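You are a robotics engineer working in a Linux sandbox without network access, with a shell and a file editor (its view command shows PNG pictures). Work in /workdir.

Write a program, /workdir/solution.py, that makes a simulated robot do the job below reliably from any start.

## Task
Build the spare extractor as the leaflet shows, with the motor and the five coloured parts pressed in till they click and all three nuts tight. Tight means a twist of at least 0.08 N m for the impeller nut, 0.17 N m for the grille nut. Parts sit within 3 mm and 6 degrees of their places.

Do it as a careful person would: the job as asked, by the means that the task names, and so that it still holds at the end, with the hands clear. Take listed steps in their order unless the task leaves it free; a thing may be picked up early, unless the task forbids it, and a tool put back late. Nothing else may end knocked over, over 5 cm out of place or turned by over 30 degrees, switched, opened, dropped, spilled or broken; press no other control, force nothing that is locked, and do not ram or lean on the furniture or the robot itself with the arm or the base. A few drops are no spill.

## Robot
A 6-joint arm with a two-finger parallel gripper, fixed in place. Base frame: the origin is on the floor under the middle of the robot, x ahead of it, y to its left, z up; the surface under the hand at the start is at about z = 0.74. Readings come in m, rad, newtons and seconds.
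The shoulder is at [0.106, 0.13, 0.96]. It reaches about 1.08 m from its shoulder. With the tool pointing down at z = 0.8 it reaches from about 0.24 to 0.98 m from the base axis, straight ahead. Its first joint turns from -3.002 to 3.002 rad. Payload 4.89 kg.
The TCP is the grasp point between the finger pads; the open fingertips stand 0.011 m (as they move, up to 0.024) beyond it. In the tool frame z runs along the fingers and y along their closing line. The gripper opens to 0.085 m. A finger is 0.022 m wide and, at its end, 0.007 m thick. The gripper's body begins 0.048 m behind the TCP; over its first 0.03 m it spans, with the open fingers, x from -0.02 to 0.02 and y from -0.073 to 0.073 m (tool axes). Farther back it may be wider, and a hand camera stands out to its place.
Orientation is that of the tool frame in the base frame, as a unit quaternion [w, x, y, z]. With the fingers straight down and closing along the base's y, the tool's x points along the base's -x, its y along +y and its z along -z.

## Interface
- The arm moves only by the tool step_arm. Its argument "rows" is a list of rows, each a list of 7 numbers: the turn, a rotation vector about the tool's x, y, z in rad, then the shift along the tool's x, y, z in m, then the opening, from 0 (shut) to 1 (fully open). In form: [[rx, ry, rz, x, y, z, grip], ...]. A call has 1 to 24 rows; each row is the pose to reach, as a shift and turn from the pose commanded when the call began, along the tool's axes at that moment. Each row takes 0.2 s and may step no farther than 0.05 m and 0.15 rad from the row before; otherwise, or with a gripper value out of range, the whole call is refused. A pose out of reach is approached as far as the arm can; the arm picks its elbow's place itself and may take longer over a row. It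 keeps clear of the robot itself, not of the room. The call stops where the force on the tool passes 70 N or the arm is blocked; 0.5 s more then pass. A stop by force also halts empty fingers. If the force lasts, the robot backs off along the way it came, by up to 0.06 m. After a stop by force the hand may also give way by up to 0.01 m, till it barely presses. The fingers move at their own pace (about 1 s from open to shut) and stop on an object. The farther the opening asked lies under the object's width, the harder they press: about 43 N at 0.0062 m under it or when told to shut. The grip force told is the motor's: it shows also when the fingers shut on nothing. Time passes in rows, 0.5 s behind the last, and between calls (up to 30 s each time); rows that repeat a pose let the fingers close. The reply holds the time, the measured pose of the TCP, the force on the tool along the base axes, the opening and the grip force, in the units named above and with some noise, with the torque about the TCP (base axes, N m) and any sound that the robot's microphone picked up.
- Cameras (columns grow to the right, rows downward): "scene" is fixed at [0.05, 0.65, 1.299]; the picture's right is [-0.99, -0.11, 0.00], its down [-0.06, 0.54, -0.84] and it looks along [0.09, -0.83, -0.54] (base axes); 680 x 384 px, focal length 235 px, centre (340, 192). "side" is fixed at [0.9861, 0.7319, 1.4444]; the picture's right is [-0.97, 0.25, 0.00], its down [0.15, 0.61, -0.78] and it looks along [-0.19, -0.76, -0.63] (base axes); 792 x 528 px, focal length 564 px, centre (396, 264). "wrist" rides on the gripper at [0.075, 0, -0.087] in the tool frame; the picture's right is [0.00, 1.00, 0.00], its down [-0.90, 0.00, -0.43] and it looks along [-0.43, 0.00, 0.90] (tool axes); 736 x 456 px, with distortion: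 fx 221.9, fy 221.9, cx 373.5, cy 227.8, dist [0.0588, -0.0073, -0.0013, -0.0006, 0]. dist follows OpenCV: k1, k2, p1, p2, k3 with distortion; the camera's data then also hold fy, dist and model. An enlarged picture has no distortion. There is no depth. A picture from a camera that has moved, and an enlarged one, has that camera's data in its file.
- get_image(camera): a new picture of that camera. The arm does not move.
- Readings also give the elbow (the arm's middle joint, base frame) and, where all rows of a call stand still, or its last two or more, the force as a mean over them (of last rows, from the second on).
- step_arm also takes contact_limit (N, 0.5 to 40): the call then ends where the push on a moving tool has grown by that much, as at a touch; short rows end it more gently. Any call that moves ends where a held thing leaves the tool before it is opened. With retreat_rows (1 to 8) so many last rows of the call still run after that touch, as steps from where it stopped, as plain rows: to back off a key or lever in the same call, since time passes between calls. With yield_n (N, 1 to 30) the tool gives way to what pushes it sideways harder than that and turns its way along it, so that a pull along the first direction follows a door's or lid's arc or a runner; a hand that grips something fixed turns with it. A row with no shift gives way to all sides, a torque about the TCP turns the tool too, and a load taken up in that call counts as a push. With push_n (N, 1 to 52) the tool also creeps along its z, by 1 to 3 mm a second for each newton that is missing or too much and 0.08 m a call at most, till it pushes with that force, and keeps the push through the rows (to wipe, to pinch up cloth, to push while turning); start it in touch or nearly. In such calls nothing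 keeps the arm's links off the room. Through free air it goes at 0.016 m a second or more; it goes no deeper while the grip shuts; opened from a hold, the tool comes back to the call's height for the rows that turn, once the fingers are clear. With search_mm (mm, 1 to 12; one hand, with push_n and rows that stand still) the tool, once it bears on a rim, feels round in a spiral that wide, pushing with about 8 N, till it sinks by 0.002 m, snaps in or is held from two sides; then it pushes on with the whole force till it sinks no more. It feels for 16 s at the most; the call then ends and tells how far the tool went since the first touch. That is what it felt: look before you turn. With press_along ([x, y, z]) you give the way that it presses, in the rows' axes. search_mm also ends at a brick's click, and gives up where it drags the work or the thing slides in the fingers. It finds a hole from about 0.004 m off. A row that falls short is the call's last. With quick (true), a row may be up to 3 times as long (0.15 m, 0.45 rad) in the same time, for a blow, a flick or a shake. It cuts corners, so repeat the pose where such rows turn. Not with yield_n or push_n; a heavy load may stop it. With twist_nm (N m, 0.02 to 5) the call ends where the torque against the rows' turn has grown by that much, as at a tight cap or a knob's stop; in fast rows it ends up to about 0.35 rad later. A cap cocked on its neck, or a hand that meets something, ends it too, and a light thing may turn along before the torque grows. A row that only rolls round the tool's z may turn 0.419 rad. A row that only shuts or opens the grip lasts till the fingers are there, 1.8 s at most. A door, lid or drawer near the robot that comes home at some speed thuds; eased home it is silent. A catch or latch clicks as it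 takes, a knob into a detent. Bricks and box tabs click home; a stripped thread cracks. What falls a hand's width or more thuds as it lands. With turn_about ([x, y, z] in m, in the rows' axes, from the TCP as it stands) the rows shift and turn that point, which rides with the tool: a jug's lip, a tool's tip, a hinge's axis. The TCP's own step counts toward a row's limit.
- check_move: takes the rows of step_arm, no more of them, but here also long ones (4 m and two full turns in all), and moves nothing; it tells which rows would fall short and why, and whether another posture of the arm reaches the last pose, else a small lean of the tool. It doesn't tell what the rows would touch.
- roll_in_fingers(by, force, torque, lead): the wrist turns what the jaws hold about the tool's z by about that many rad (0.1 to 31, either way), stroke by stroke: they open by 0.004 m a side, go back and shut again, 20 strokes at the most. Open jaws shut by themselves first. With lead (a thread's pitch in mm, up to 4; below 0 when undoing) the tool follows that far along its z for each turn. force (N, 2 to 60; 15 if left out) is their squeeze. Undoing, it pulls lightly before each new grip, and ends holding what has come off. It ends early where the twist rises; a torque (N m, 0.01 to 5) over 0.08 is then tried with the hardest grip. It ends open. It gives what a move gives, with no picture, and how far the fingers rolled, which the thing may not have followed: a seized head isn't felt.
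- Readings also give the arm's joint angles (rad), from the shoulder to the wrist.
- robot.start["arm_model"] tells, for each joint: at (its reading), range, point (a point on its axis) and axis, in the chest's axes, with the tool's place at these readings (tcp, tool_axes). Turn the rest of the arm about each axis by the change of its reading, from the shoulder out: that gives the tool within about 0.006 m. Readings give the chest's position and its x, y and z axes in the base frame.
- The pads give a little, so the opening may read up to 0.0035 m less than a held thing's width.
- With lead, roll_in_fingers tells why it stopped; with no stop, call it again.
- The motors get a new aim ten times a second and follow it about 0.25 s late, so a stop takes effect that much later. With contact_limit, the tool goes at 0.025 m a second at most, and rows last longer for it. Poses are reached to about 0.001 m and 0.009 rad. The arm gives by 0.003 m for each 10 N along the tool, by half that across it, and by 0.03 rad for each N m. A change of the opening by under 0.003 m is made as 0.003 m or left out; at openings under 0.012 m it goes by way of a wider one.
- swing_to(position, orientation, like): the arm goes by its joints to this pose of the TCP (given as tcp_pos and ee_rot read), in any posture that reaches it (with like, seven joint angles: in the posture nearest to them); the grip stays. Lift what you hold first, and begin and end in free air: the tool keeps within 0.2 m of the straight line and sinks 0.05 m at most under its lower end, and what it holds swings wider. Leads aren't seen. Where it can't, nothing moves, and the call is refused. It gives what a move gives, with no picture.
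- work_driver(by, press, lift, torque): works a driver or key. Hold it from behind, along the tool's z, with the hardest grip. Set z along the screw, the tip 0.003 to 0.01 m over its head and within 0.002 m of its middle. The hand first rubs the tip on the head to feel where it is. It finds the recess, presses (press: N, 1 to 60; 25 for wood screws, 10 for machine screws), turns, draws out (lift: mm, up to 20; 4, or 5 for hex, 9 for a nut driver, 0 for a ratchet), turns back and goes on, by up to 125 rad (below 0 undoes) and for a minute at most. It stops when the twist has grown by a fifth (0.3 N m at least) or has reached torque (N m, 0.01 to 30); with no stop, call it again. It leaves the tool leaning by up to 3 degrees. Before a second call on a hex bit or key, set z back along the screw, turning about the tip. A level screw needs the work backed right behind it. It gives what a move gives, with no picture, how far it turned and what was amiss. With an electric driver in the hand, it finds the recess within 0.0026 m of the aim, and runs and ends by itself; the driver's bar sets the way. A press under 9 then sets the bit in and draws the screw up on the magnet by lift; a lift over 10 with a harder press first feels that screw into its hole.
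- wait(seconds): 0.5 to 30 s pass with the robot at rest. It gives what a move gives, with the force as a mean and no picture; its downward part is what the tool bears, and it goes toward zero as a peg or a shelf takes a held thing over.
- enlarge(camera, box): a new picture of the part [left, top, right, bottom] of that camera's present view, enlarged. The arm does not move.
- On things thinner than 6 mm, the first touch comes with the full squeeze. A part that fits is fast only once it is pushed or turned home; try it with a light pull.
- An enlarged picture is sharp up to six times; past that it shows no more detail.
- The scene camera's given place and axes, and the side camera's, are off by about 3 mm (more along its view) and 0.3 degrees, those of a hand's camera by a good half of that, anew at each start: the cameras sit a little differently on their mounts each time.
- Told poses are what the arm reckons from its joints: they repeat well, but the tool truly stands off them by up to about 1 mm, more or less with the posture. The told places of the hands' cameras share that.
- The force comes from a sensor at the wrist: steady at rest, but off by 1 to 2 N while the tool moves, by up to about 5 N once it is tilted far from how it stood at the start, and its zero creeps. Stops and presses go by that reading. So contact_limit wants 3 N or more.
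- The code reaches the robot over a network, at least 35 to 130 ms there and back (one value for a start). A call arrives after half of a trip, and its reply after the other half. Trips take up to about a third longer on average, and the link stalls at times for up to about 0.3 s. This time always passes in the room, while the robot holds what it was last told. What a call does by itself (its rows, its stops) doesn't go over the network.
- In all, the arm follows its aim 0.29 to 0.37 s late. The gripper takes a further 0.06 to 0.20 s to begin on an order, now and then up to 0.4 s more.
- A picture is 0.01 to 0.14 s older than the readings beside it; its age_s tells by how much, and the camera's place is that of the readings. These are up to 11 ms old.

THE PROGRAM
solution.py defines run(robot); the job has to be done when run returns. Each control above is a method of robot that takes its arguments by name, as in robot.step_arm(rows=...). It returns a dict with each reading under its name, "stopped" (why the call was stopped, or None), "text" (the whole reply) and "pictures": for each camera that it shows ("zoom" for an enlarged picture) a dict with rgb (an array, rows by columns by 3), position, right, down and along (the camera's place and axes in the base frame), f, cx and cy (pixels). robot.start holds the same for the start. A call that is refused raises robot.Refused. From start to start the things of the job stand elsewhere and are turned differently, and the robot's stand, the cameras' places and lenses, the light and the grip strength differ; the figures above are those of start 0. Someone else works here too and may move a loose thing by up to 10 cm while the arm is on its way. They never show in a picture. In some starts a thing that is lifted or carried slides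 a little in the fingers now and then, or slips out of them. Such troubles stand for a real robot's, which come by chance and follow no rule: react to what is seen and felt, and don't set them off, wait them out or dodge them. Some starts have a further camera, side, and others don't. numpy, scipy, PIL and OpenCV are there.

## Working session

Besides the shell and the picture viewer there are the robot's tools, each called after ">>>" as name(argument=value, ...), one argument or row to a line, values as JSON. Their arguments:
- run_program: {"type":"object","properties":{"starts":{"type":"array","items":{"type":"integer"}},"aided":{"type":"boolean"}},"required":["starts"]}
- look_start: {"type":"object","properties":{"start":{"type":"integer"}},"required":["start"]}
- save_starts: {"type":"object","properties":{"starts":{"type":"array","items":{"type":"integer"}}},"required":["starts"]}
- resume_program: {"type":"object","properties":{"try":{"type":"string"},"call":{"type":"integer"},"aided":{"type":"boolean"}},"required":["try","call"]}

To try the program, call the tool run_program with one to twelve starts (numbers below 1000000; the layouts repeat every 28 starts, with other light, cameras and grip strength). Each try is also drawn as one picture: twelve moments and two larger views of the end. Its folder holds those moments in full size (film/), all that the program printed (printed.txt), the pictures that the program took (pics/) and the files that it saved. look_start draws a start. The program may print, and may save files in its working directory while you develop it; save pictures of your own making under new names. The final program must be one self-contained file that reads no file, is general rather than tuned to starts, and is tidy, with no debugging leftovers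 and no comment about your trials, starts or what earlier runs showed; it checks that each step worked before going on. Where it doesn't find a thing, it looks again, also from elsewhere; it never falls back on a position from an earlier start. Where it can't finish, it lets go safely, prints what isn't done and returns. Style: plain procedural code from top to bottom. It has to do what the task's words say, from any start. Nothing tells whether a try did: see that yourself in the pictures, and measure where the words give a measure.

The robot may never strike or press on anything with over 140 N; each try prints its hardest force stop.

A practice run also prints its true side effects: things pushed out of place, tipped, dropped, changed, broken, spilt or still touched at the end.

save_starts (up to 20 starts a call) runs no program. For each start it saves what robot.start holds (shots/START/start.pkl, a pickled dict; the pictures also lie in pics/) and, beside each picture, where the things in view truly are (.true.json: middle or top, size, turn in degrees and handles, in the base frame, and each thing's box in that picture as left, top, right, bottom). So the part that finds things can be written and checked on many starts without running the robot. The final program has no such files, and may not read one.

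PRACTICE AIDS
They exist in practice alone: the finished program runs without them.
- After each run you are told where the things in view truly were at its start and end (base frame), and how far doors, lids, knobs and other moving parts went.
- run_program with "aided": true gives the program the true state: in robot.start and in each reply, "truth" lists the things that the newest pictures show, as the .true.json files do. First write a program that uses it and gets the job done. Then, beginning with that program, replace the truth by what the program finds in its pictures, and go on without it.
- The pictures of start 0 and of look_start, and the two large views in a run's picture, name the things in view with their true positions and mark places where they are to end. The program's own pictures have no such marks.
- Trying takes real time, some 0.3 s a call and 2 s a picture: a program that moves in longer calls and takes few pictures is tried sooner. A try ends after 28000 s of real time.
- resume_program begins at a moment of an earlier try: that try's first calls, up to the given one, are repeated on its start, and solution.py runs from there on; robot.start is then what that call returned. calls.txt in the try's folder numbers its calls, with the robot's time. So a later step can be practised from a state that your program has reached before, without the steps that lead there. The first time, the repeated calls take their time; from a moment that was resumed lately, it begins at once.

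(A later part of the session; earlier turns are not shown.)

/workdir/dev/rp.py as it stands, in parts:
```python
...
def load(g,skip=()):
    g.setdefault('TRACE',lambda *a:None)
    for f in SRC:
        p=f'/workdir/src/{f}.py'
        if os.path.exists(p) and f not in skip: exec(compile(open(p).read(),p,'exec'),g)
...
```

>>> run_program(
  starts=[425,427,429,430,431,433,434,435,436,437,443,447],
)

```text
start 425: the program ran to its end; ended at 1868 s after 745 calls; force stops 0; side effects: none; picture: runs/049_start425/film.png
truly, at the start (base frame, m): inlet ring middle [0.581, -0.565, 0.754], turned -112.0 degrees; fan impeller middle [0.706, -0.633, 0.752], turned -144.0 degrees; fan grille middle [1.117, -0.158, 0.766], turned -44.0 degrees; timer module middle [0.599, -0.405, 0.751], turned 13.0 degrees; humidity sensor middle [0.623, -0.456, 0.749], turned -146.0 degrees; terminal block middle [0.666, -0.379, 0.748], turned 124.0 degrees; motor capacitor middle [0.962, -0.047, 0.75], turned 15.0 degrees; pilot lamp middle [0.862, 0.001, 0.747], turned 45.0 degrees; fan motor middle [0.76, -0.441, 0.76], turned -75.0 degrees; impeller nut middle [0.572, -0.347, 0.746], turned 5.0 degrees; grille nut middle [0.829, -0.133, 0.747], turned 73.0 degrees; grille nut middle [0.668, -0.502, 0.747], turned -46.0 degrees
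truly, at the end (base frame, m): inlet ring middle [0.869, -0.305, 0.813], turned -66.0 degrees; fan impeller middle [0.869, -0.306, 0.819], turned -117.0 degrees; fan grille middle [0.869, -0.304, 0.825], turned -135.0 degrees; timer module middle [0.867, -0.208, 0.812], turned 45.0 degrees; humidity sensor middle [0.772, -0.303, 0.813], turned -135.0 degrees; terminal block middle [0.966, -0.31, 0.813], turned -135.0 degrees; motor capacitor middle [0.87, -0.4, 0.812], turned 145.0 degrees; pilot lamp middle [0.817, -0.251, 0.813], turned 151.0 degrees; fan motor middle [0.87, -0.304, 0.8], turned 176.0 degrees; impeller nut middle [0.87, -0.304, 0.838], turned 21.0 degrees; grille nut middle [0.816, -0.358, 0.839], turned 41.0 degrees; grille nut middle [0.923, -0.251, 0.839], turned -33.0 degrees; extractor fan leaflet middle [1.059, -0.567, 0.873], turned -141.0 degrees
The extractor is built.

start 427: the program ran to its end; ended at 1844 s after 754 calls; force stops 0; side effects: none; picture: runs/049_start427/film.png
truly, at the start (base frame, m): inlet ring middle [0.773, -0.342, 0.754], turned -134.0 degrees; fan impeller middle [0.798, -0.116, 0.752], turned -168.0 degrees; fan grille middle [0.826, 0.448, 0.766], turned -148.0 degrees; timer module middle [0.615, -0.288, 0.751], turned -66.0 degrees; humidity sensor middle [0.711, -0.037, 0.749], turned -33.0 degrees; terminal block middle [0.623, -0.125, 0.748], turned -57.0 degrees; motor capacitor middle [0.584, 0.449, 0.75], turned -95.0 degrees; pilot lamp middle [0.629, 0.363, 0.747], turned 175.0 degrees; fan motor middle [0.633, 0.056, 0.76], turned 85.0 degrees; impeller nut middle [0.649, 0.239, 0.746], turned 145.0 degrees; grille nut middle [0.617, 0.309, 0.747], turned -106.0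 degrees; grille nut middle [0.655, 0.564, 0.747], turned 43.0 degrees
truly, at the end (base frame, m): inlet ring middle [0.78, 0.151, 0.813], turned -102.0 degrees; fan impeller middle [0.778, 0.15, 0.819], turned -151.0 degrees; fan grille middle [0.779, 0.151, 0.825], turned -90.0 degrees; timer module middle [0.71, 0.216, 0.813], turned 90.0 degrees; humidity sensor middle [0.71, 0.082, 0.812], turned 90.0 degrees; terminal block middle [0.852, 0.214, 0.812], turned 90.0 degrees; motor capacitor middle [0.848, 0.082, 0.813], turned -180.0 degrees; pilot lamp middle [0.705, 0.15, 0.813], turned 144.0 degrees; fan motor middle [0.78, 0.15, 0.8], turned -16.0 degrees; impeller nut middle [0.78, 0.15, 0.838], turned 144.0 degrees; grille nut middle [0.78, 0.226, 0.839], turned -105.0 degrees; grille nut middle [0.78, 0.074, 0.839], turned -15.0 degrees; extractor fan leaflet middle [1.088, 0.13, 0.873], turned -92.0 degrees
the arm was stopped: stopped in row 5: the held thing left the tool; the commanded pose is now the measured one
the arm was stopped: stopped in row 9: the held thing left the tool; the commanded pose is now the measured one
The extractor is built.

start 429: the program ran to its end; ended at 2053 s after 866 calls; force stops 0; side effects: none; picture: runs/049_start429/film.png
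truly, at the start (base frame, m): inlet ring middle [0.471, -0.432, 0.754], turned -41.0 degrees; fan impeller middle [0.801, -0.343, 0.752], turned -89.0 degrees; fan grille middle [1.087, 0.067, 0.766], turned -9.0 degrees; timer module middle [0.603, -0.408, 0.751], turned -8.0 degrees; humidity sensor middle [0.557, -0.347, 0.749], turned 78.0 degrees; terminal block middle [0.826, -0.521, 0.748], turned 94.0 degrees; motor capacitor middle [0.833, 0.055, 0.75], turned 107.0 degrees; pilot lamp middle [0.727, -0.067, 0.747], turned 131.0 degrees; fan motor middle [0.958, -0.244, 0.76], turned 115.0 degrees; impeller nut middle [0.785, -0.016, 0.746], turned -93.0 degrees; grille nut middle [0.778, -0.087, 0.747], turned -95.0 degrees; grille nut middle [0.687, -0.154, 0.747], turned -160.0 degrees
truly, at the end (base frame, m): inlet ring middle [0.87, -0.162, 0.813], turned -7.0 degrees; fan impeller middle [0.87, -0.164, 0.819], turned -77.0 degrees; fan grille middle [0.869, -0.163, 0.825], turned 45.0 degrees; timer module middle [0.867, -0.066, 0.813], turned 45.0 degrees; humidity sensor middle [0.772, -0.161, 0.813], turned 45.0 degrees; terminal block middle [0.966, -0.168, 0.812], turned -135.0 degrees; motor capacitor middle [0.87, -0.259, 0.812], turned 99.0 degrees; pilot lamp middle [0.817, -0.11, 0.813], turned 149.0 degrees; fan motor middle [0.87, -0.163, 0.8], turned 146.0 degrees; impeller nut middle [0.87, -0.163, 0.838], turned -98.0 degrees; grille nut middle [0.923, -0.109, 0.839], turned 109.0 degrees; grille nut middle [0.816, -0.216, 0.839], turned 177.0 degrees; extractor fan leaflet middle [1.09, -0.373, 0.873], turned -127.0 degrees
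the arm was stopped: stopped in row 11: the held thing left the tool; the commanded pose is now the measured one
the arm was stopped: stopped in row 12: the held thing left the tool; the commanded pose is now the measured one
the arm was stopped: stopped in row 4: the held thing left the tool; the commanded pose is now the measured one
The extractor is built.

start 430: the program ran to its end; ended at 1717 s after 695 calls; force stops 0; side effects: none; picture: runs/049_start430/film.png
truly, at the start (base frame, m): inlet ring middle [0.703, -0.23, 0.754], turned -35.0 degrees; fan impeller middle [0.611, 0.025, 0.752], turned -106.0 degrees; fan grille middle [0.591, 0.601, 0.766], turned -87.0 degrees; timer module middle [0.636, -0.085, 0.751], turned -56.0 degrees; humidity sensor middle [0.348, -0.059, 0.749], turned 144.0 degrees; terminal block middle [0.342, 0.062, 0.748], turned -57.0 degrees; motor capacitor middle [0.57, 0.429, 0.75], turned 16.0 degrees; pilot lamp middle [0.422, 0.598, 0.747], turned -70.0 degrees; fan motor middle [0.494, 0.034, 0.76], turned -151.0 degrees; impeller nut middle [0.404, 0.486, 0.746], turned 42.0 degrees; grille nut middle [0.682, 0.235, 0.747], turned 171.0 degrees; grille nut middle [0.419, 0.027, 0.747], turned -38.0 degrees
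truly, at the end (base frame, m): inlet ring middle [0.53, 0.2, 0.813], turned 25.0 degrees; fan impeller middle [0.53, 0.199, 0.819], turned -82.0 degrees; fan grille middle [0.53, 0.2, 0.825], turned -90.0 degrees; timer module middle [0.46, 0.266, 0.812], turned 90.0 degrees; humidity sensor middle [0.46, 0.132, 0.813], turned 90.0 degrees; terminal block middle [0.602, 0.264, 0.813], turned 90.0 degrees; motor capacitor middle [0.598, 0.132, 0.813], turned -63.0 degrees; pilot lamp middle [0.455, 0.2, 0.813], turned -163.0 degrees; fan motor middle [0.53, 0.2, 0.8], turned 175.0 degrees; impeller nut middle [0.53, 0.2, 0.838], turned 2.0 degrees; grille nut middle [0.53, 0.276, 0.839], turned 180.0 degrees; grille nut middle [0.53, 0.124, 0.839], turned -42.0 degrees; extractor fan leaflet middle [0.855, 0.294, 0.873], turned -100.0 degrees
The extractor is built.

start 431: the program ran to its end; ended at 983 s after 504 calls; force stops 0; side effects: fn can on the floor; picture: runs/049_start431/film.png
truly, at the start (base frame, m): inlet ring middle [0.594, -0.422, 0.754], turned 48.0 degrees; fan impeller middle [0.756, -0.396, 0.752], turned -150.0 degrees; fan grille middle [1.095, 0.108, 0.766], turned 13.0 degrees; timer module middle [0.516, -0.167, 0.751], turned 146.0 degrees; humidity sensor middle [0.679, -0.097, 0.749], turned 143.0 degrees; terminal block middle [0.453, -0.232, 0.748], turned -34.0 degrees; motor capacitor middle [0.675, -0.026, 0.75], turned -97.0 degrees; pilot lamp middle [0.883, -0.002, 0.747], turned 129.0 degrees; fan motor middle [0.614, -0.284, 0.76], turned -166.0 degrees; impeller nut middle [0.697, -0.223, 0.746], turned -55.0 degrees; grille nut middle [0.903, 0.053, 0.747], turned -157.0 degrees; grille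 nut middle [0.736, -0.048, 0.747], turned 46.0 degrees
truly, at the end (base frame, m): inlet ring middle [0.594, -0.422, 0.754], turned 48.0 degrees; fan impeller middle [0.756, -0.396, 0.752], turned -150.0 degrees; fan grille middle [1.095, 0.108, 0.766], turned 13.0 degrees; timer module middle [0.832, -0.031, 0.812], turned 46.0 degrees; humidity sensor middle [0.737, -0.126, 0.813], turned 46.0 degrees; terminal block middle [0.931, -0.133, 0.812], turned -135.0 degrees; motor capacitor middle [0.586, 1.083, 0.01], turned -125.0 degrees; pilot lamp middle [0.781, -0.074, 0.813], turned -147.0 degrees; fan motor middle [0.614, -0.284, 0.76], turned -166.0 degrees; impeller nut middle [0.697, -0.223, 0.746], turned -55.0 degrees; grille nut middle [0.903, 0.053, 0.747], turned -157.0 degrees; grille nut middle [0.736, -0.048, 0.747], turned 46.0 degrees
the arm was stopped: stopped in row 5: the held thing left the tool; the commanded pose is now the measured one
the capacitor was not found
the capacitor was not found
the capacitor could not be built in
Not done: capacitor, motor, inlet ring, impeller, impeller nut, grille, first grille nut, second grille nut

start 433: the program ran to its end; ended at 2136 s after 903 calls; force stops 1, the hardest at 70 N; side effects: none; picture: runs/049_start433/film.png
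truly, at the start (base frame, m): inlet ring middle [0.085, -0.652, 0.754], turned 153.0 degrees; fan impeller middle [0.309, -0.755, 0.752], turned 29.0 degrees; fan grille middle [0.738, -0.717, 0.766], turned -177.0 degrees; timer module middle [0.205, -0.869, 0.751], turned -50.0 degrees; humidity sensor middle [0.196, -0.544, 0.749], turned -123.0 degrees; terminal block middle [0.318, -0.65, 0.748], turned 47.0 degrees; motor capacitor middle [0.542, -0.607, 0.75], turned 87.0 degrees; pilot lamp middle [0.56, -0.526, 0.747], turned 120.0 degrees; fan motor middle [0.198, -0.785, 0.76], turned -12.0 degrees; impeller nut middle [0.247, -0.576, 0.746], turned -169.0 degrees; grille nut middle [0.387, -0.604, 0.747], turned -155.0 degrees; grille nut middle [0.745, -0.559, 0.747], turned 145.0 degrees
truly, at the end (base frame, m): inlet ring middle [0.499, -0.73, 0.813], turned -178.0 degrees; fan impeller middle [0.501, -0.729, 0.819], turned 17.0 degrees; fan grille middle [0.501, -0.731, 0.825], turned -180.0 degrees; timer module middle [0.566, -0.66, 0.812], turned 0.0 degrees; humidity sensor middle [0.432, -0.66, 0.813], turned 0.0 degrees; terminal block middle [0.564, -0.802, 0.812], turned -180.0 degrees; motor capacitor middle [0.432, -0.798, 0.812], turned 116.0 degrees; pilot lamp middle [0.5, -0.655, 0.813], turned 119.0 degrees; fan motor middle [0.5, -0.73, 0.8], turned 125.0 degrees; impeller nut middle [0.5, -0.73, 0.838], turned -153.0 degrees; grille nut middle [0.424, -0.73, 0.839], turned -66.0 degrees; grille nut middle [0.576, -0.73, 0.839], turned 97.0 degrees; extractor fan leaflet middle [0.441, -1.012, 0.873], turned 177.0 degrees
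the arm was stopped: stopped in row 9: the held thing left the tool; the commanded pose is now the measured one
the motor met something above the bench
the arm was stopped: stopped in row 5: the held thing left the tool; the commanded pose is now the measured one
the arm was stopped: stopped in row 5: the held thing left the tool; the commanded pose is now the measured one
the arm was stopped: stopped in row 8: the held thing left the tool; the commanded pose is now the measured one
The extractor is built.

start 434: the program ran to its end; ended at 1754 s after 718 calls; force stops 0; side effects: none; picture: runs/049_start434/film.png
truly, at the start (base frame, m): inlet ring middle [0.487, -0.512, 0.754], turned 178.0 degrees; fan impeller middle [0.736, -0.569, 0.752], turned 157.0 degrees; fan grille middle [1.124, -0.054, 0.766], turned 63.0 degrees; timer module middle [0.528, -0.359, 0.751], turned -152.0 degrees; humidity sensor middle [0.641, -0.346, 0.749], turned -13.0 degrees; terminal block middle [0.696, -0.399, 0.748], turned -158.0 degrees; motor capacitor middle [0.91, -0.137, 0.75], turned 36.0 degrees; pilot lamp middle [0.804, -0.164, 0.747], turned 33.0 degrees; fan motor middle [0.707, -0.271, 0.76], turned -139.0 degrees; impeller nut middle [0.78, -0.214, 0.746], turned 94.0 degrees; grille nut middle [0.611, -0.296, 0.747], turned -39.0 degrees; grille nut middle [0.736, -0.155, 0.747], turned 157.0 degrees
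truly, at the end (base frame, m): inlet ring middle [0.835, -0.339, 0.813], turned -159.0 degrees; fan impeller middle [0.833, -0.339, 0.819], turned 174.0 degrees; fan grille middle [0.835, -0.34, 0.825], turned -135.0 degrees; timer module middle [0.831, -0.243, 0.813], turned 45.0 degrees; humidity sensor middle [0.737, -0.338, 0.812], turned 45.0 degrees; terminal block middle [0.93, -0.345, 0.812], turned -135.0 degrees; motor capacitor middle [0.834, -0.436, 0.812], turned 140.0 degrees; pilot lamp middle [0.781, -0.287, 0.813], turned 150.0 degrees; fan motor middle [0.834, -0.34, 0.8], turned 154.0 degrees; impeller nut middle [0.834, -0.34, 0.838], turned 92.0 degrees; grille nut middle [0.888, -0.286, 0.839], turned -43.0 degrees; grille nut middle [0.781, -0.393, 0.839], turned 127.0 degrees; extractor fan leaflet middle [1.085, -0.493, 0.873], turned -147.0 degrees
The extractor is built.

start 435: the program ran to its end; ended at 1798 s after 750 calls; force stops 0; side effects: none; picture: runs/049_start435/film.png
truly, at the start (base frame, m): inlet ring middle [0.718, -0.446, 0.754], turned 118.0 degrees; fan impeller middle [0.87, -0.175, 0.752], turned 89.0 degrees; fan grille middle [0.717, 0.249, 0.766], turned -106.0 degrees; timer module middle [0.856, -0.048, 0.751], turned 175.0 degrees; humidity sensor middle [0.711, -0.165, 0.749], turned -58.0 degrees; terminal block middle [0.596, -0.387, 0.748], turned -111.0 degrees; motor capacitor middle [0.604, 0.083, 0.75], turned -37.0 degrees; pilot lamp middle [0.524, 0.159, 0.747], turned 120.0 degrees; fan motor middle [0.716, -0.267, 0.76], turned -24.0 degrees; impeller nut middle [0.516, 0.081, 0.746], turned 86.0 degrees; grille nut middle [0.553, -0.157, 0.747], turned 99.0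 degrees; grille nut middle [0.604, 0.004, 0.747], turned 134.0 degrees
truly, at the end (base frame, m): inlet ring middle [0.73, 0.001, 0.813], turned 143.0 degrees; fan impeller middle [0.73, 0.002, 0.819], turned 99.0 degrees; fan grille middle [0.729, 0.0, 0.825], turned -90.0 degrees; timer module middle [0.66, 0.066, 0.813], turned 90.0 degrees; humidity sensor middle [0.66, -0.068, 0.812], turned 90.0 degrees; terminal block middle [0.802, 0.064, 0.813], turned 90.0 degrees; motor capacitor middle [0.798, -0.068, 0.813], turned 169.0 degrees; pilot lamp middle [0.655, 0.0, 0.813], turned -8.0 degrees; fan motor middle [0.73, 0.0, 0.8], turned 33.0 degrees; impeller nut middle [0.73, 0.0, 0.838], turned 82.0 degrees; grille nut middle [0.73, -0.076, 0.839], turned 86.0 degrees; grille nut middle [0.73, 0.076, 0.839], turned 122.0 degrees; extractor fan leaflet middle [1.063, -0.035, 0.873], turned -94.0 degrees
the arm was stopped: stopped in row 6: the held thing left the tool; the commanded pose is now the measured one
The extractor is built.

start 436: the program ran to its end; ended at 1803 s after 764 calls; force stops 0; side effects: none; picture: runs/049_start436/film.png
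truly, at the start (base frame, m): inlet ring middle [0.599, -0.497, 0.754], turned -15.0 degrees; fan impeller middle [0.711, -0.406, 0.752], turned 159.0 degrees; fan grille middle [1.048, -0.006, 0.766], turned -147.0 degrees; timer module middle [0.408, -0.382, 0.751], turned 121.0 degrees; humidity sensor middle [0.403, -0.467, 0.749], turned 151.0 degrees; terminal block middle [0.615, -0.358, 0.748], turned -81.0 degrees; motor capacitor middle [0.733, -0.064, 0.75], turned -145.0 degrees; pilot lamp middle [0.926, 0.151, 0.747], turned 151.0 degrees; fan motor middle [0.565, -0.174, 0.76], turned 75.0 degrees; impeller nut middle [0.864, -0.046, 0.746], turned 18.0 degrees; grille nut middle [0.5, -0.332, 0.747], turned 4.0 degrees; grille nut middle [0.622, -0.245, 0.747], turned -179.0 degrees
truly, at the end (base frame, m): inlet ring middle [0.8, -0.234, 0.813], turned 15.0 degrees; fan impeller middle [0.797, -0.233, 0.819], turned 170.0 degrees; fan grille middle [0.799, -0.233, 0.825], turned -135.0 degrees; timer module middle [0.796, -0.137, 0.812], turned 45.0 degrees; humidity sensor middle [0.701, -0.232, 0.813], turned 45.0 degrees; terminal block middle [0.895, -0.239, 0.813], turned 45.0 degrees; motor capacitor middle [0.799, -0.33, 0.813], turned 69.0 degrees; pilot lamp middle [0.746, -0.18, 0.813], turned 163.0 degrees; fan motor middle [0.799, -0.234, 0.8], turned 157.0 degrees; impeller nut middle [0.799, -0.234, 0.838], turned 2.0 degrees; grille nut middle [0.853, -0.18, 0.839], turned 23.0 degrees; grille nut middle [0.745, -0.287, 0.839], turned 135.0 degrees; extractor fan leaflet middle [1.051, -0.404, 0.873], turned -136.0 degrees
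the arm was stopped: stopped in row 4: the held thing left the tool; the commanded pose is now the measured one
the arm was stopped: stopped in row 17: the held thing left the tool; the commanded pose is now the measured one
The extractor is built.

start 437: the program ran to its end; ended at 1705 s after 714 calls; force stops 0; side effects: none; picture: runs/049_start437/film.png
truly, at the start (base frame, m): inlet ring middle [0.46, -0.471, 0.754], turned 118.0 degrees; fan impeller middle [0.629, -0.54, 0.752], turned -20.0 degrees; fan grille middle [1.056, -0.034, 0.766], turned -128.0 degrees; timer module middle [0.431, -0.325, 0.751], turned -171.0 degrees; humidity sensor middle [0.666, -0.368, 0.749], turned -126.0 degrees; terminal block middle [0.585, -0.368, 0.748], turned -172.0 degrees; motor capacitor middle [0.931, 0.086, 0.75], turned 11.0 degrees; pilot lamp middle [0.699, -0.072, 0.747], turned -22.0 degrees; fan motor middle [0.56, -0.254, 0.76], turned -78.0 degrees; impeller nut middle [0.566, -0.645, 0.746], turned 23.0 degrees; grille nut middle [0.78, -0.064, 0.747], turned -113.0 degrees; grille nut middle [0.501, -0.336, 0.747], turned -155.0 degrees
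truly, at the end (base frame, m): inlet ring middle [0.764, -0.269, 0.813], turned 157.0 degrees; fan impeller middle [0.765, -0.269, 0.819], turned 3.0 degrees; fan grille middle [0.764, -0.268, 0.825], turned 45.0 degrees; timer module middle [0.761, -0.173, 0.813], turned 45.0 degrees; terminal block middle [0.86, -0.274, 0.812], turned 45.0 degrees; motor capacitor middle [0.764, -0.365, 0.813], turned 135.0 degrees; pilot lamp middle [0.711, -0.216, 0.813], turned 133.0 degrees; fan motor middle [0.764, -0.269, 0.8], turned 152.0 degrees; impeller nut middle [0.764, -0.269, 0.838], turned 59.0 degrees; grille nut middle [0.817, -0.215, 0.839], turned -105.0 degrees; grille nut middle [0.71, -0.322, 0.839], turned -144.0 degrees; extractor fan leaflet middle [0.952, -0.532, 0.873], turned -141.0 degrees
The extractor is built.

start 443: the program ran to its end; ended at 1813 s after 760 calls; force stops 0; side effects: none; picture: runs/049_start443/film.png
truly, at the start (base frame, m): inlet ring middle [0.686, -0.502, 0.754], turned -50.0 degrees; fan impeller middle [0.793, -0.33, 0.752], turned 40.0 degrees; fan grille middle [1.082, 0.062, 0.766], turned 172.0 degrees; timer module middle [0.477, -0.294, 0.751], turned 17.0 degrees; humidity sensor middle [0.777, -0.049, 0.749], turned 99.0 degrees; terminal block middle [0.665, -0.399, 0.748], turned -142.0 degrees; motor capacitor middle [0.891, 0.107, 0.75], turned 28.0 degrees; pilot lamp middle [0.938, 0.208, 0.747], turned -174.0 degrees; fan motor middle [0.58, -0.263, 0.76], turned -69.0 degrees; impeller nut middle [0.577, -0.392, 0.746], turned -76.0 degrees; grille nut middle [0.684, -0.138, 0.747], turned 63.0 degrees; grille nut middle [0.944, -0.057, 0.747], turned 116.0 degrees
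truly, at the end (base frame, m): inlet ring middle [0.87, -0.162, 0.813], turned -17.0 degrees; fan impeller middle [0.87, -0.162, 0.819], turned 51.0 degrees; fan grille middle [0.87, -0.163, 0.825], turned -135.0 degrees; timer module middle [0.867, -0.067, 0.813], turned 45.0 degrees; humidity sensor middle [0.772, -0.161, 0.812], turned 45.0 degrees; terminal block middle [0.966, -0.169, 0.813], turned 45.0 degrees; motor capacitor middle [0.87, -0.259, 0.812], turned -88.0 degrees; pilot lamp middle [0.817, -0.11, 0.813], turned 157.0 degrees; fan motor middle [0.87, -0.163, 0.8], turned 140.0 degrees; impeller nut middle [0.87, -0.163, 0.838], turned -44.0 degrees; grille nut middle [0.923, -0.109, 0.839], turned 64.0 degrees; grille nut middle [0.816, -0.217, 0.839], turned 30.0 degrees; extractor fan leaflet middle [1.104, -0.391, 0.873], turned -130.0 degrees
the capacitor has moved
The extractor is built.

start 447: the program ran to its end; ended at 1777 s after 722 calls; force stops 0; side effects: none; picture: runs/049_start447/film.png
truly, at the start (base frame, m): inlet ring middle [0.077, -0.839, 0.754], turned -70.0 degrees; fan impeller middle [0.296, -0.697, 0.752], turned 2.0 degrees; fan grille middle [0.802, -0.675, 0.766], turned 101.0 degrees; timer module middle [0.331, -0.547, 0.751], turned -102.0 degrees; humidity sensor middle [0.193, -0.512, 0.749], turned -28.0 degrees; terminal block middle [0.248, -0.889, 0.748], turned -18.0 degrees; motor capacitor middle [0.455, -0.557, 0.75], turned -2.0 degrees; pilot lamp middle [0.787, -0.526, 0.747], turned 33.0 degrees; fan motor middle [0.19, -0.615, 0.76], turned -50.0 degrees; impeller nut middle [0.057, -0.519, 0.746], turned 116.0 degrees; grille nut middle [0.416, -0.47, 0.747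], turned 51.0 degrees; grille nut middle [0.624, -0.556, 0.747], turned 96.0 degrees
truly, at the end (base frame, m): inlet ring middle [0.501, -0.68, 0.813], turned -28.0 degrees; fan impeller middle [0.501, -0.68, 0.819], turned 12.0 degrees; fan grille middle [0.5, -0.68, 0.825], turned -180.0 degrees; timer module middle [0.566, -0.61, 0.813], turned 0.0 degrees; humidity sensor middle [0.432, -0.61, 0.812], turned 0.0 degrees; terminal block middle [0.564, -0.752, 0.813], turned 0.0 degrees; motor capacitor middle [0.432, -0.748, 0.813], turned 103.0 degrees; pilot lamp middle [0.5, -0.605, 0.813], turned 116.0 degrees; fan motor middle [0.5, -0.68, 0.8], turned 101.0 degrees; impeller nut middle [0.5, -0.68, 0.838], turned 154.0 degrees; grille nut middle [0.424, -0.68, 0.839], turned 25.0 degrees; grille nut middle [0.576, -0.68, 0.839], turned 155.0 degrees; extractor fan leaflet middle [0.519, -1.004, 0.873], turned 169.0 degrees
The extractor is built.
```

```bash
cd /workdir; cmp solution.py final_v2.py && echo same; ls runs | tail -13; ls runs/049_start431 runs/049_start431/film; cat dev/calls.py; grep -n "left the tool" runs/049_start431/calls.txt | cut -c1-300
```

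```text
same
048_start90
049_start425
049_start427
049_start429
049_start430
049_start431
049_start433
049_start434
049_start435
049_start436
049_start437
049_start443
049_start447
runs/049_start431:
calls.txt
film
film.png
pics
printed.txt
solution.py

runs/049_start431/film:
00_0s.png
01_47s.png
02_74s.png
03_119s.png
04_172s.png
05_244s.png
06_308s.png
07_427s.png
08_592s.png
09_774s.png
10_861s.png
11_983s.png
import sys; sys.path.insert(0,'/workdir/dev'); import pickle, numpy as np
from scipy.spatial.transform import Rotation
np.set_printoptions(precision=1,suppress=True,linewidth=200)
L=pickle.load(open(f'/workdir/runs/{sys.argv[1]}/log.pkl','rb')); a,b=int(sys.argv[2]),int(sys.argv[3]); p0=None
for c in range(a,min(b+1,len(L))):
    n,kw,r=L[c]
    if 'tcp_pos' not in r: print(c,n); continue
    p=np.array(r['tcp_pos'])*1000; w,x,y,z=r['ee_rot']; R=Rotation.from_quat([x,y,z,w])
    if p0 is None: p0,R0=p,R; print('origin',p)
    print(c,n[:4],{k[:6]:(len(v) if k=='rows' else v) for k,v in kw.items() if k!='press_along'},'t',round(r['time_s']),p-p0,np.degrees((R*R0.inv()).as_rotvec()),'F',np.array(r['ft_force']),'T',np.array(r['ft_torque'])*100,'w',round(r['gripper_width']*1000,1),(r['stopped'] or '')[17:int(sys.argv[4]) if len(sys.argv)>4 else 40])
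```

View /workdir/runs/049_start431/film.png

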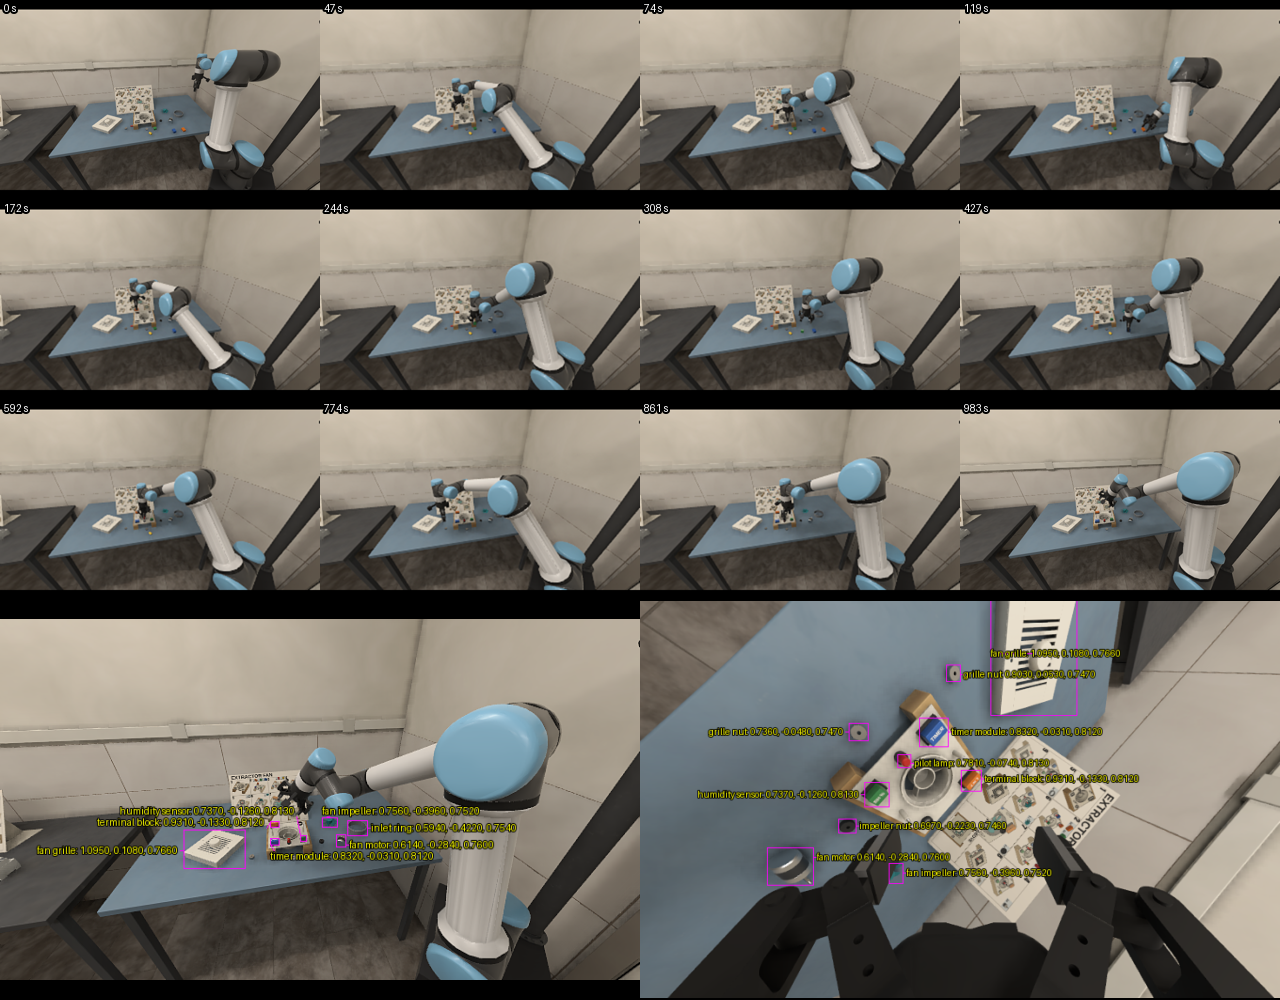

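View /workdir/runs/049_start437/film.png

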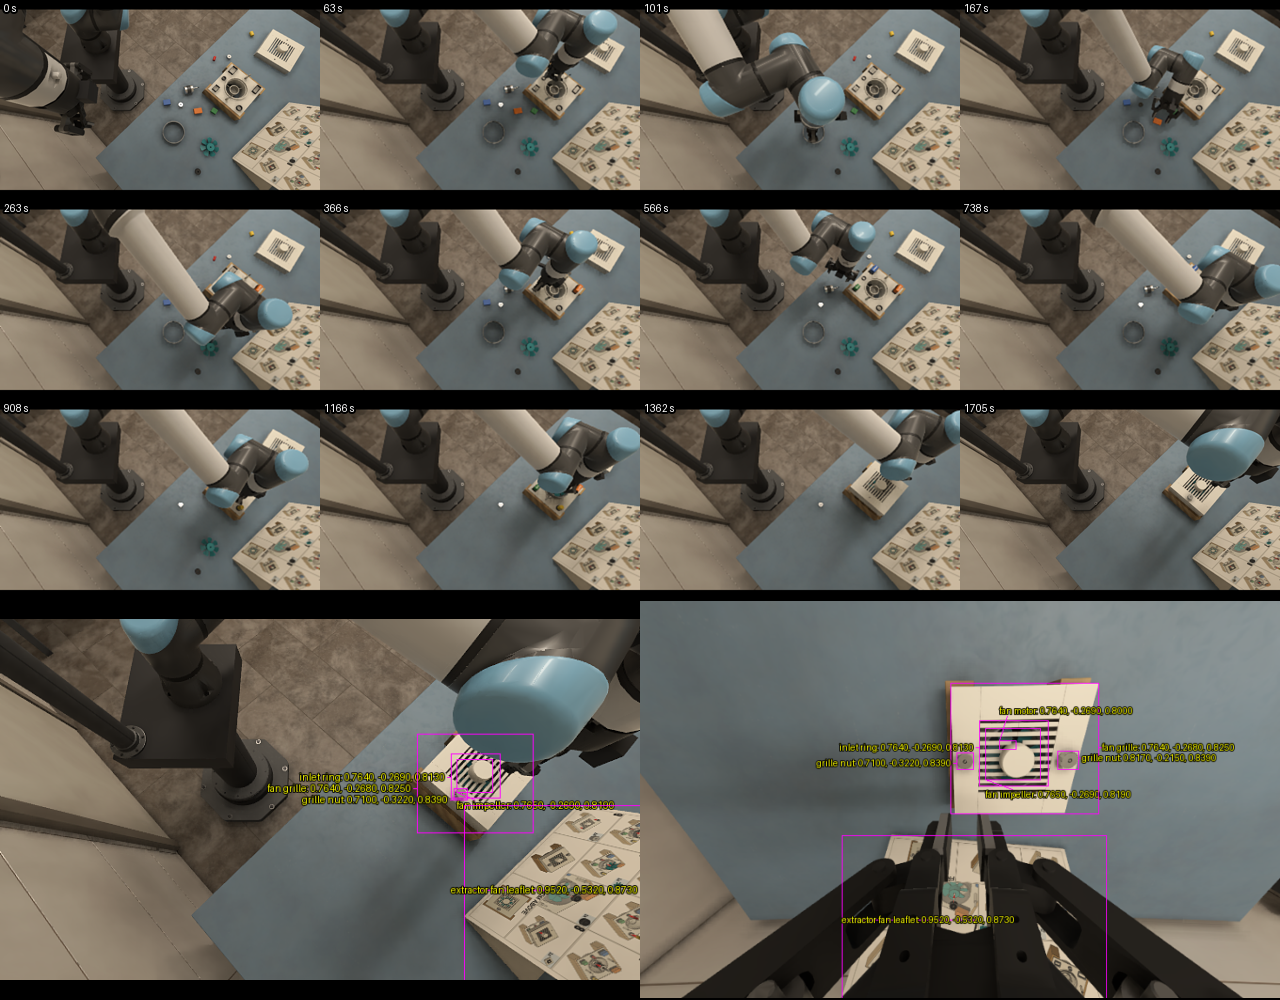

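```bash
cd /workdir; head -c 600 runs/049_start431/calls.txt; echo; awk 'NR>=318 && NR<=372' runs/049_start431/calls.txt | cut -c1-170; ls runs/049_start437/pics | wc -l; ls runs/049_start437/pics | tail -70 | grep png | tr '\n' ' '
```

```text
1 2.0 s step_arm
2 7.2 s step_arm
3 7.2 s get_image
4 10.9 s step_arm
5 11.0 s get_image
6 16.2 s step_arm
7 16.3 s get_image
8 22.4 s step_arm
9 24.5 s step_arm
10 24.6 s get_image
11 30.8 s step_arm
12 35.3 s step_arm
13 35.4 s enlarge
14 39.4 s step_arm
15 39.5 s enlarge
16 44.3 s step_arm
17 44.4 s enlarge
18 46.8 s step_arm
19 46.8 s enlarge
20 50.9 s step_arm
21 50.9 s enlarge
22 55.5 s step_arm
23 55.6 s enlarge
24 62.5 s step_arm
25 68.1 s step_arm
26 70.5 s step_arm
27 71.8 s step_arm
28 73.9 s step_arm
29 75.3 s step_arm
30 80.6 s step_arm
31 80.7 s get_image
32 81.4 s enlarge
33 82.
318 588.9 s step_arm
319 592.3 s step_arm
320 592.4 s enlarge
321 593.8 s step_arm
322 595.4 s step_arm
323 595.4 s enlarge
324 595.5 s enlarge
325 597.0 s step_arm
326 598.4 s step_arm
327 601.8 s step_arm
328 603.7 s step_arm
329 605.7 s step_arm
330 607.1 s step_arm
331 608.5 s step_arm
332 609.8 s step_arm
333 611.6 s step_arm
334 613.8 s step_arm
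335 616.0 s step_arm
336 619.5 s step_arm
337 621.5 s step_arm
338 623.4 s step_arm
339 625.4 s step_arm
340 626.8 s step_arm
341 628.1 s step_arm
342 629.5 s step_arm
343 631.3 s step_arm
344 636.5 s step_arm
345 636.6 s get_image
346 636.7 s enlarge
347 641.1 s step_arm
348 642.5 s step_arm
349 643.8 s step_arm
350 645.2 s step_arm
351 645.3 s enlarge
352 647.7 s step_arm
353 649.0 s step_arm
354 651.3 s step_arm
355 652.7 s step_arm
356 654.5 s step_arm
357 657.0 s step_arm
358 657.1 s enlarge
359 658.5 s step_arm
360 660.3 s step_arm
361 662.7 s step_arm
362 664.0 s step_arm
363 665.8 s step_arm
364 669.0 s step_arm
365 669.1 s get_image
366 669.2 s enlarge
367 673.8 s step_arm
368 674.0 s enlarge
369 676.4 s step_arm
370 677.8 s step_arm
371 679.9 s step_arm
372 681.2 s step_arm
286
529_zoom.png 530_zoom.png 551_wrist.png 552_zoom.png 554_zoom.png 563_zoom.png 566_zoom.png 567_zoom.png 587_wrist.png 588_zoom.png 593_zoom.png 600_zoom.png 603_zoom.png 604_zoom.png 627_wrist.png 628_zoom.png 633_zoom.png 641_zoom.png 644_zoom.png 645_zoom.png 670_wrist.png 671_zoom.png 673_zoom.png 682_zoom.png 685_zoom.png 695_wrist.png 696_zoom.png 698_zoom.png 707_zoom.png 710_zoom.png 730_wrist.png 731_zoom.png 736_zoom.png 745_zoom.png 748_zoom.png 
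```

```bash
cd /workdir; awk 'NR>=372 && NR<=400' runs/049_start431/calls.txt | tr '\n' ';'; echo; ls runs/049_start431/pics | grep png | awk -F_ '$1>385 && $1<460' | tr '\n' ' '; echo; python - <<'EOF'
from PIL import Image
import json
ims=[Image.open(f'/workdir/runs/049_start437/pics/{n}.png').convert('RGB').resize((644,399)) for n in ('587_wrist','603_zoom','627_wrist','644_zoom')]
o=Image.new('RGB',(1288,798))
for i,m in enumerate(ims): o.paste(m,(i%2*644,i//2*399))
o.save('/tmp/v437.png')
EOF
```

```text
372 681.2 s step_arm;373 683.0 s step_arm;374 688.2 s step_arm;375 688.3 s enlarge;376 689.8 s step_arm;377 691.5 s step_arm;378 692.9 s step_arm;379 695.4 s step_arm;380 696.7 s step_arm;381 698.5 s step_arm;382 702.7 s step_arm;383 702.8 s get_image;384 702.9 s enlarge;385 708.0 s step_arm;386 709.4 s step_arm;387 710.7 s step_arm;388 712.1 s step_arm;389 712.1 s enlarge;390 714.5 s step_arm;391 715.9 s step_arm;392 717.3 s step_arm;393 718.7 s step_arm;394 720.9 s step_arm;395 722.3 s step_arm;396 724.1 s step_arm;397 725.8 s step_arm;398 729.0 s step_arm;399 729.1 s get_image;400 734.9 s step_arm;
390_wrist.png 391_zoom.png 396_zoom.png 403_zoom.png 411_wrist.png 412_zoom.png 414_zoom.png 421_zoom.png 430_wrist.png 431_zoom.png 436_zoom.png 446_wrist.png 450_wrist.png 452_wrist.png 454_wrist.png 456_wrist.png 458_wrist.png 
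```

View /tmp/v437.png

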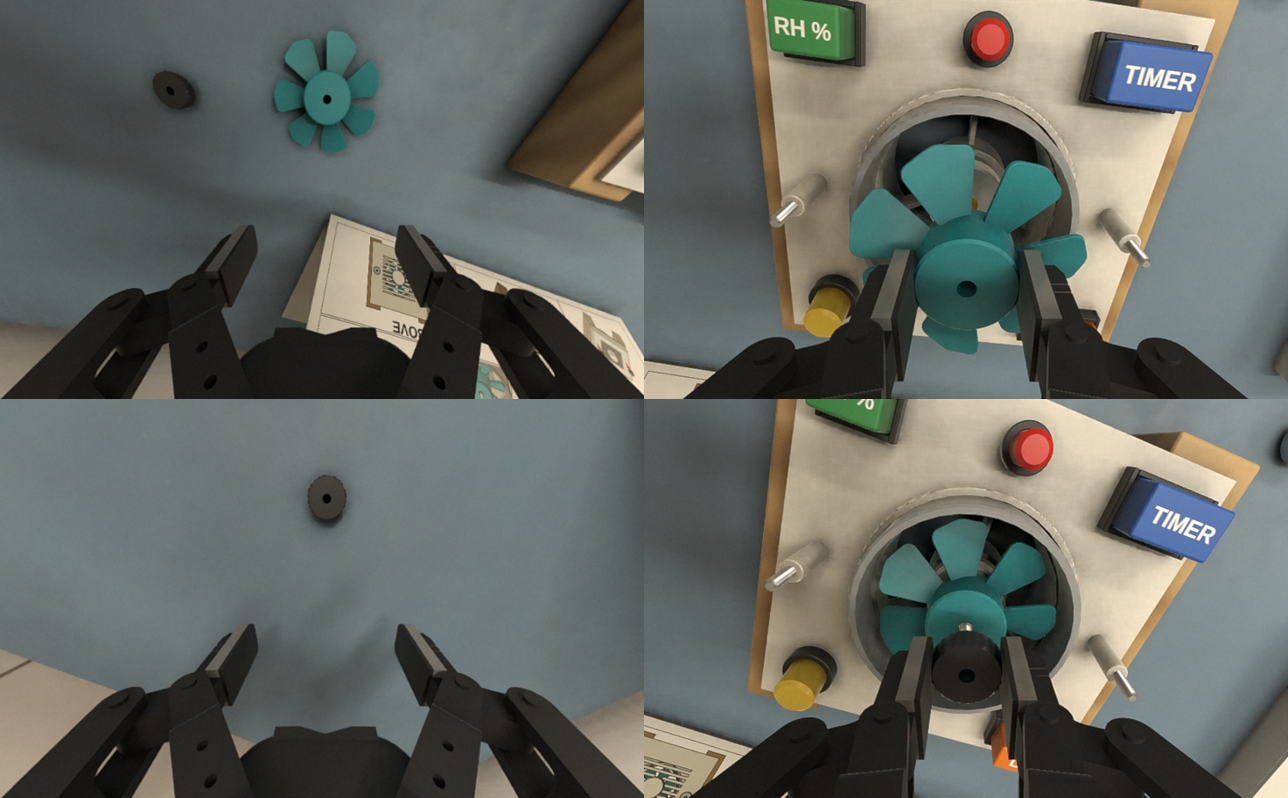

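```bash
cd /workdir; python - <<'EOF'
from PIL import Image
import json
names=('411_wrist','421_zoom','430_wrist','436_zoom','446_wrist','450_wrist')
ims=[Image.open(f'/workdir/runs/049_start431/pics/{n}.png').convert('RGB').resize((560,347)) for n in names]
o=Image.new('RGB',(1680,694))
for i,m in enumerate(ims): o.paste(m,(i%3*560,i//3*347))
o.save('/tmp/v431.png')
for n in names:
    j=json.load(open(f'/workdir/runs/049_start431/pics/{n}.json')); print(n,{k:j[k] for k in j if k in('position','along','time_s')})
EOF
```

```text
411_wrist {'position': [0.5791, -0.1208, 0.9009], 'along': [0.2316, -0.3584, -0.9044]}
421_zoom {'position': [0.53, 0.0021, 0.8021], 'along': [0.3613, -0.8685, -0.3392]}
430_wrist {'position': [0.5811, -0.1198, 0.9058], 'along': [0.0089, -0.4306, -0.9025]}
436_zoom {'position': [0.5161, -0.0846, 0.8958], 'along': [0.3736, -0.2144, -0.9025]}
446_wrist {'position': [0.6267, -0.1428, 1.0133], 'along': [0.3796, -0.2075, -0.9016]}
450_wrist {'position': [1.0355, 0.1693, 1.0289], 'along': [-0.1939, -0.1399, -0.971]}
```

View /tmp/v431.png

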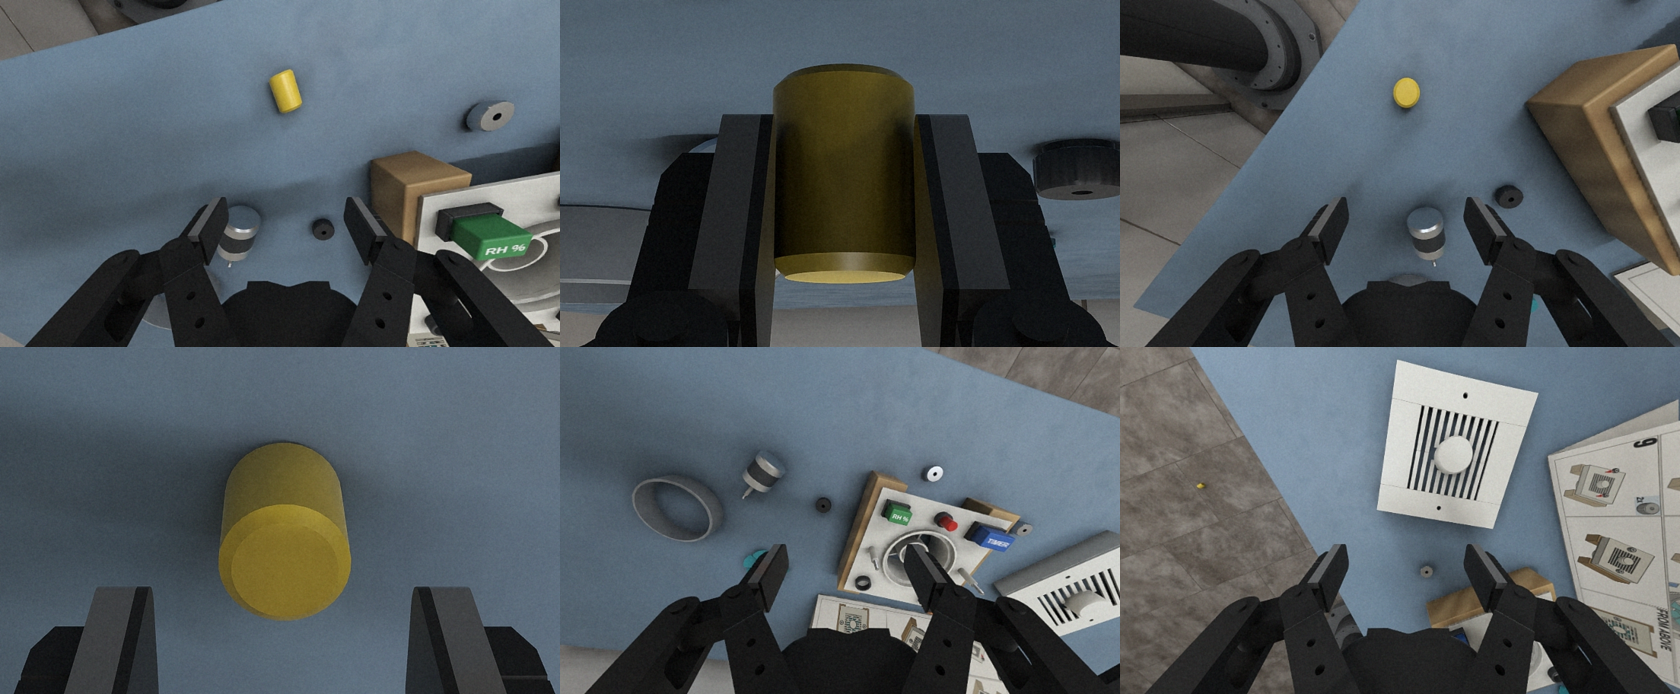

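```bash
cd /workdir; cat dev/drops.py; python dev/drops.py 2>&1 | tail -70 | cut -c1-170
```

```text
"""all drops in the recorded runs"""
import sys,glob,pickle,os,numpy as np
np.set_printoptions(precision=0,suppress=True,linewidth=200)
TN={'terminal block':'terminal block','humidity sensor':'humidity sensor','timer':'timer module','pilot lamp':'pilot lamp','capacitor':'motor capacitor','motor':'fan motor','inlet ring':'inlet ring','impeller nut':'impeller nut','impeller':'fan impeller','first grille nut':'grille nut','second grille nut':'grille nut','grille':'fan grille'}
for d in sorted(glob.glob('/workdir/runs/*')):
    if len(sys.argv)>1 and os.path.basename(d)<sys.argv[1]: continue
    if not os.path.exists(d+'/trace.txt') or not os.path.exists(d+'/log.pkl'): continue
    T=open(d+'/trace.txt').read().split('\n'); L=pickle.load(open(d+'/log.pkl','rb')); part=None; g=0; ng=0
    for l in T:
        w=l.split(' ')
        if len(w)>2 and w[1]=='grip':
            part=max((k for k in TN if ' '.join(w[2:]).startswith(k)),key=len,default=None); g=int(w[0]); ng+=1
        if len(w)>2 and w[1]=='STOPPED' and 'left the tool' in l and part:
            c=int(w[0]); r=L[c][2]; p=np.array(r['tcp_pos'])*1000; p0=np.array(L[g][2]['tcp_pos'])*1000
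            rows=np.array(L[c][1]['rows']); k=int(l.split('row ')[1].split(':')[0])-1
            v=np.linalg.norm(rows[k,3:6]-(rows[k-1,3:6] if k else 0))*5000
            end=None
            for n,kw,rr in L[c:]:
                t=[t for t in rr.get('truth',[]) if t['name']==TN[part]] if rr.get('pictures') else []
                if t: end=min(t,key=lambda t:np.linalg.norm(np.array(t['centre'])*1000-p)); break
            print(os.path.basename(d),c,part,'dt',round(r['time_s']-L[g][2]['time_s']),'h',round(p[2]-740),'from pick',round(np.linalg.norm((p-p0)[:2])),'v',round(v),'->',end and (np.array(end['centre'])*1000-[p[0],p[1],740],end['tilt']))
024_start2 142 humidity sensor dt 9 h 61 from pick 96 v 0 -> (array([14., 39.,  9.]), 90)
027_start2 227 timer dt 5 h 60 from pick 1 v 0 -> (array([ 14., -70.,  13.]), 180)
027_start2 679 inlet ring dt 4 h 190 from pick 32 v 144 -> (array([-37., -15.,  14.]), 0)
027_start2 697 inlet ring dt 4 h 193 from pick 84 v 160 -> (array([-56.,  23.,  14.]), 0)
029_start61 497 motor dt 48 h 110 from pick 394 v 58 -> (array([ 0.,  0., 60.]), 0)
029_start65 166 humidity sensor dt 3 h 81 from pick 8 v 33 -> (array([ 2., 52.,  9.]), 90)
029_start66 83 terminal block dt 6 h 107 from pick 17 v 49 -> (array([31.,  6.,  8.]), 90)
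029_start66 99 terminal block dt 4 h 57 from pick 24 v 0 -> (array([2., 2., 8.]), 90)
029_start66 182 humidity sensor dt 6 h 52 from pick 137 v 45 -> (array([  3., -45.,   9.]), 90)
029_start68 378 capacitor dt 6 h 136 from pick 28 v 86 -> (array([-1007.,  1234.,  -730.]), 90)
029_start70 152 humidity sensor dt 10 h 62 from pick 94 v 0 -> (array([-10.,  30.,  13.]), 0)
032_start75 464 capacitor dt 4 h 146 from pick 136 v 148 -> (array([-106.,  126.,   13.]), 0)
032_start75 544 motor dt 6 h 61 from pick 151 v 0 -> (array([ 49., -55.,  20.]), 90)
032_start78 69 terminal block dt 4 h 49 from pick 107 v 130 -> (array([-80.,  41.,   8.]), 90)
032_start78 224 humidity sensor dt 4 h 128 from pick 107 v 108 -> (array([49., 41., 13.]), 0)
032_start80 63 terminal block dt 5 h 48 from pick 264 v 0 -> (array([-5.,  1.,  8.]), 90)
032_start81 164 humidity sensor dt 5 h 65 from pick 21 v 12 -> (array([24.,  0.,  9.]), 90)
032_start81 501 motor dt 4 h 161 from pick 125 v 148 -> (array([-15.,  17.,  20.]), 90)
032_start83 499 motor dt 46 h 88 from pick 325 v 0 -> (array([-1., -0., 60.]), 0)
037_start105 510 motor dt 3 h 190 from pick 10 v 129 -> (array([-37., -44.,  20.]), 90)
037_start105 604 inlet ring dt 2 h 62 from pick 0 v 0 -> (array([-34., -36.,  14.]), 0)
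037_start106 510 motor dt 4 h 72 from pick 11 v 8 -> (array([-28., -53.,  20.]), 90)
037_start85 153 humidity sensor dt 5 h 120 from pick 302 v 156 -> (array([-36., -64.,  13.]), 0)
037_start85 167 humidity sensor dt 3 h 116 from pick 95 v 149 -> (array([-34., -60.,  13.]), 0)
037_start87 564 motor dt 2 h 76 from pick 1 v 0 -> (array([-2., -1., 40.]), 0)
037_start90 290 timer dt 4 h 137 from pick 186 v 159 -> (array([-76., -22.,  13.]), 0)
037_start96 360 capacitor dt 7 h 53 from pick 32 v 0 -> (array([ -2., -18.,  13.]), 0)
038_start117 459 motor dt 3 h 190 from pick 4 v 137 -> None
038_start117 595 impeller dt 4 h 153 from pick 112 v 152 -> None
038_start122 360 capacitor dt 3 h 146 from pick 55 v 164 -> None
038_start126 98 terminal block dt 5 h 146 from pick 77 v 41 -> None
038_start126 141 terminal block dt 4 h 70 from pick 1 v 1 -> None
038_start126 252 humidity sensor dt 4 h 116 from pick 93 v 63 -> None
038_start126 637 inlet ring dt 4 h 179 from pick 62 v 135 -> None
038_start127 452 motor dt 4 h 190 from pick 144 v 147 -> None
038_start129 172 humidity sensor dt 7 h 52 from pick 1 v 0 -> None
038_start129 756 second grille nut dt 2 h 49 from pick 0 v 0 -> None
038_start132 253 timer dt 4 h 71 from pick 13 v 14 -> None
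```

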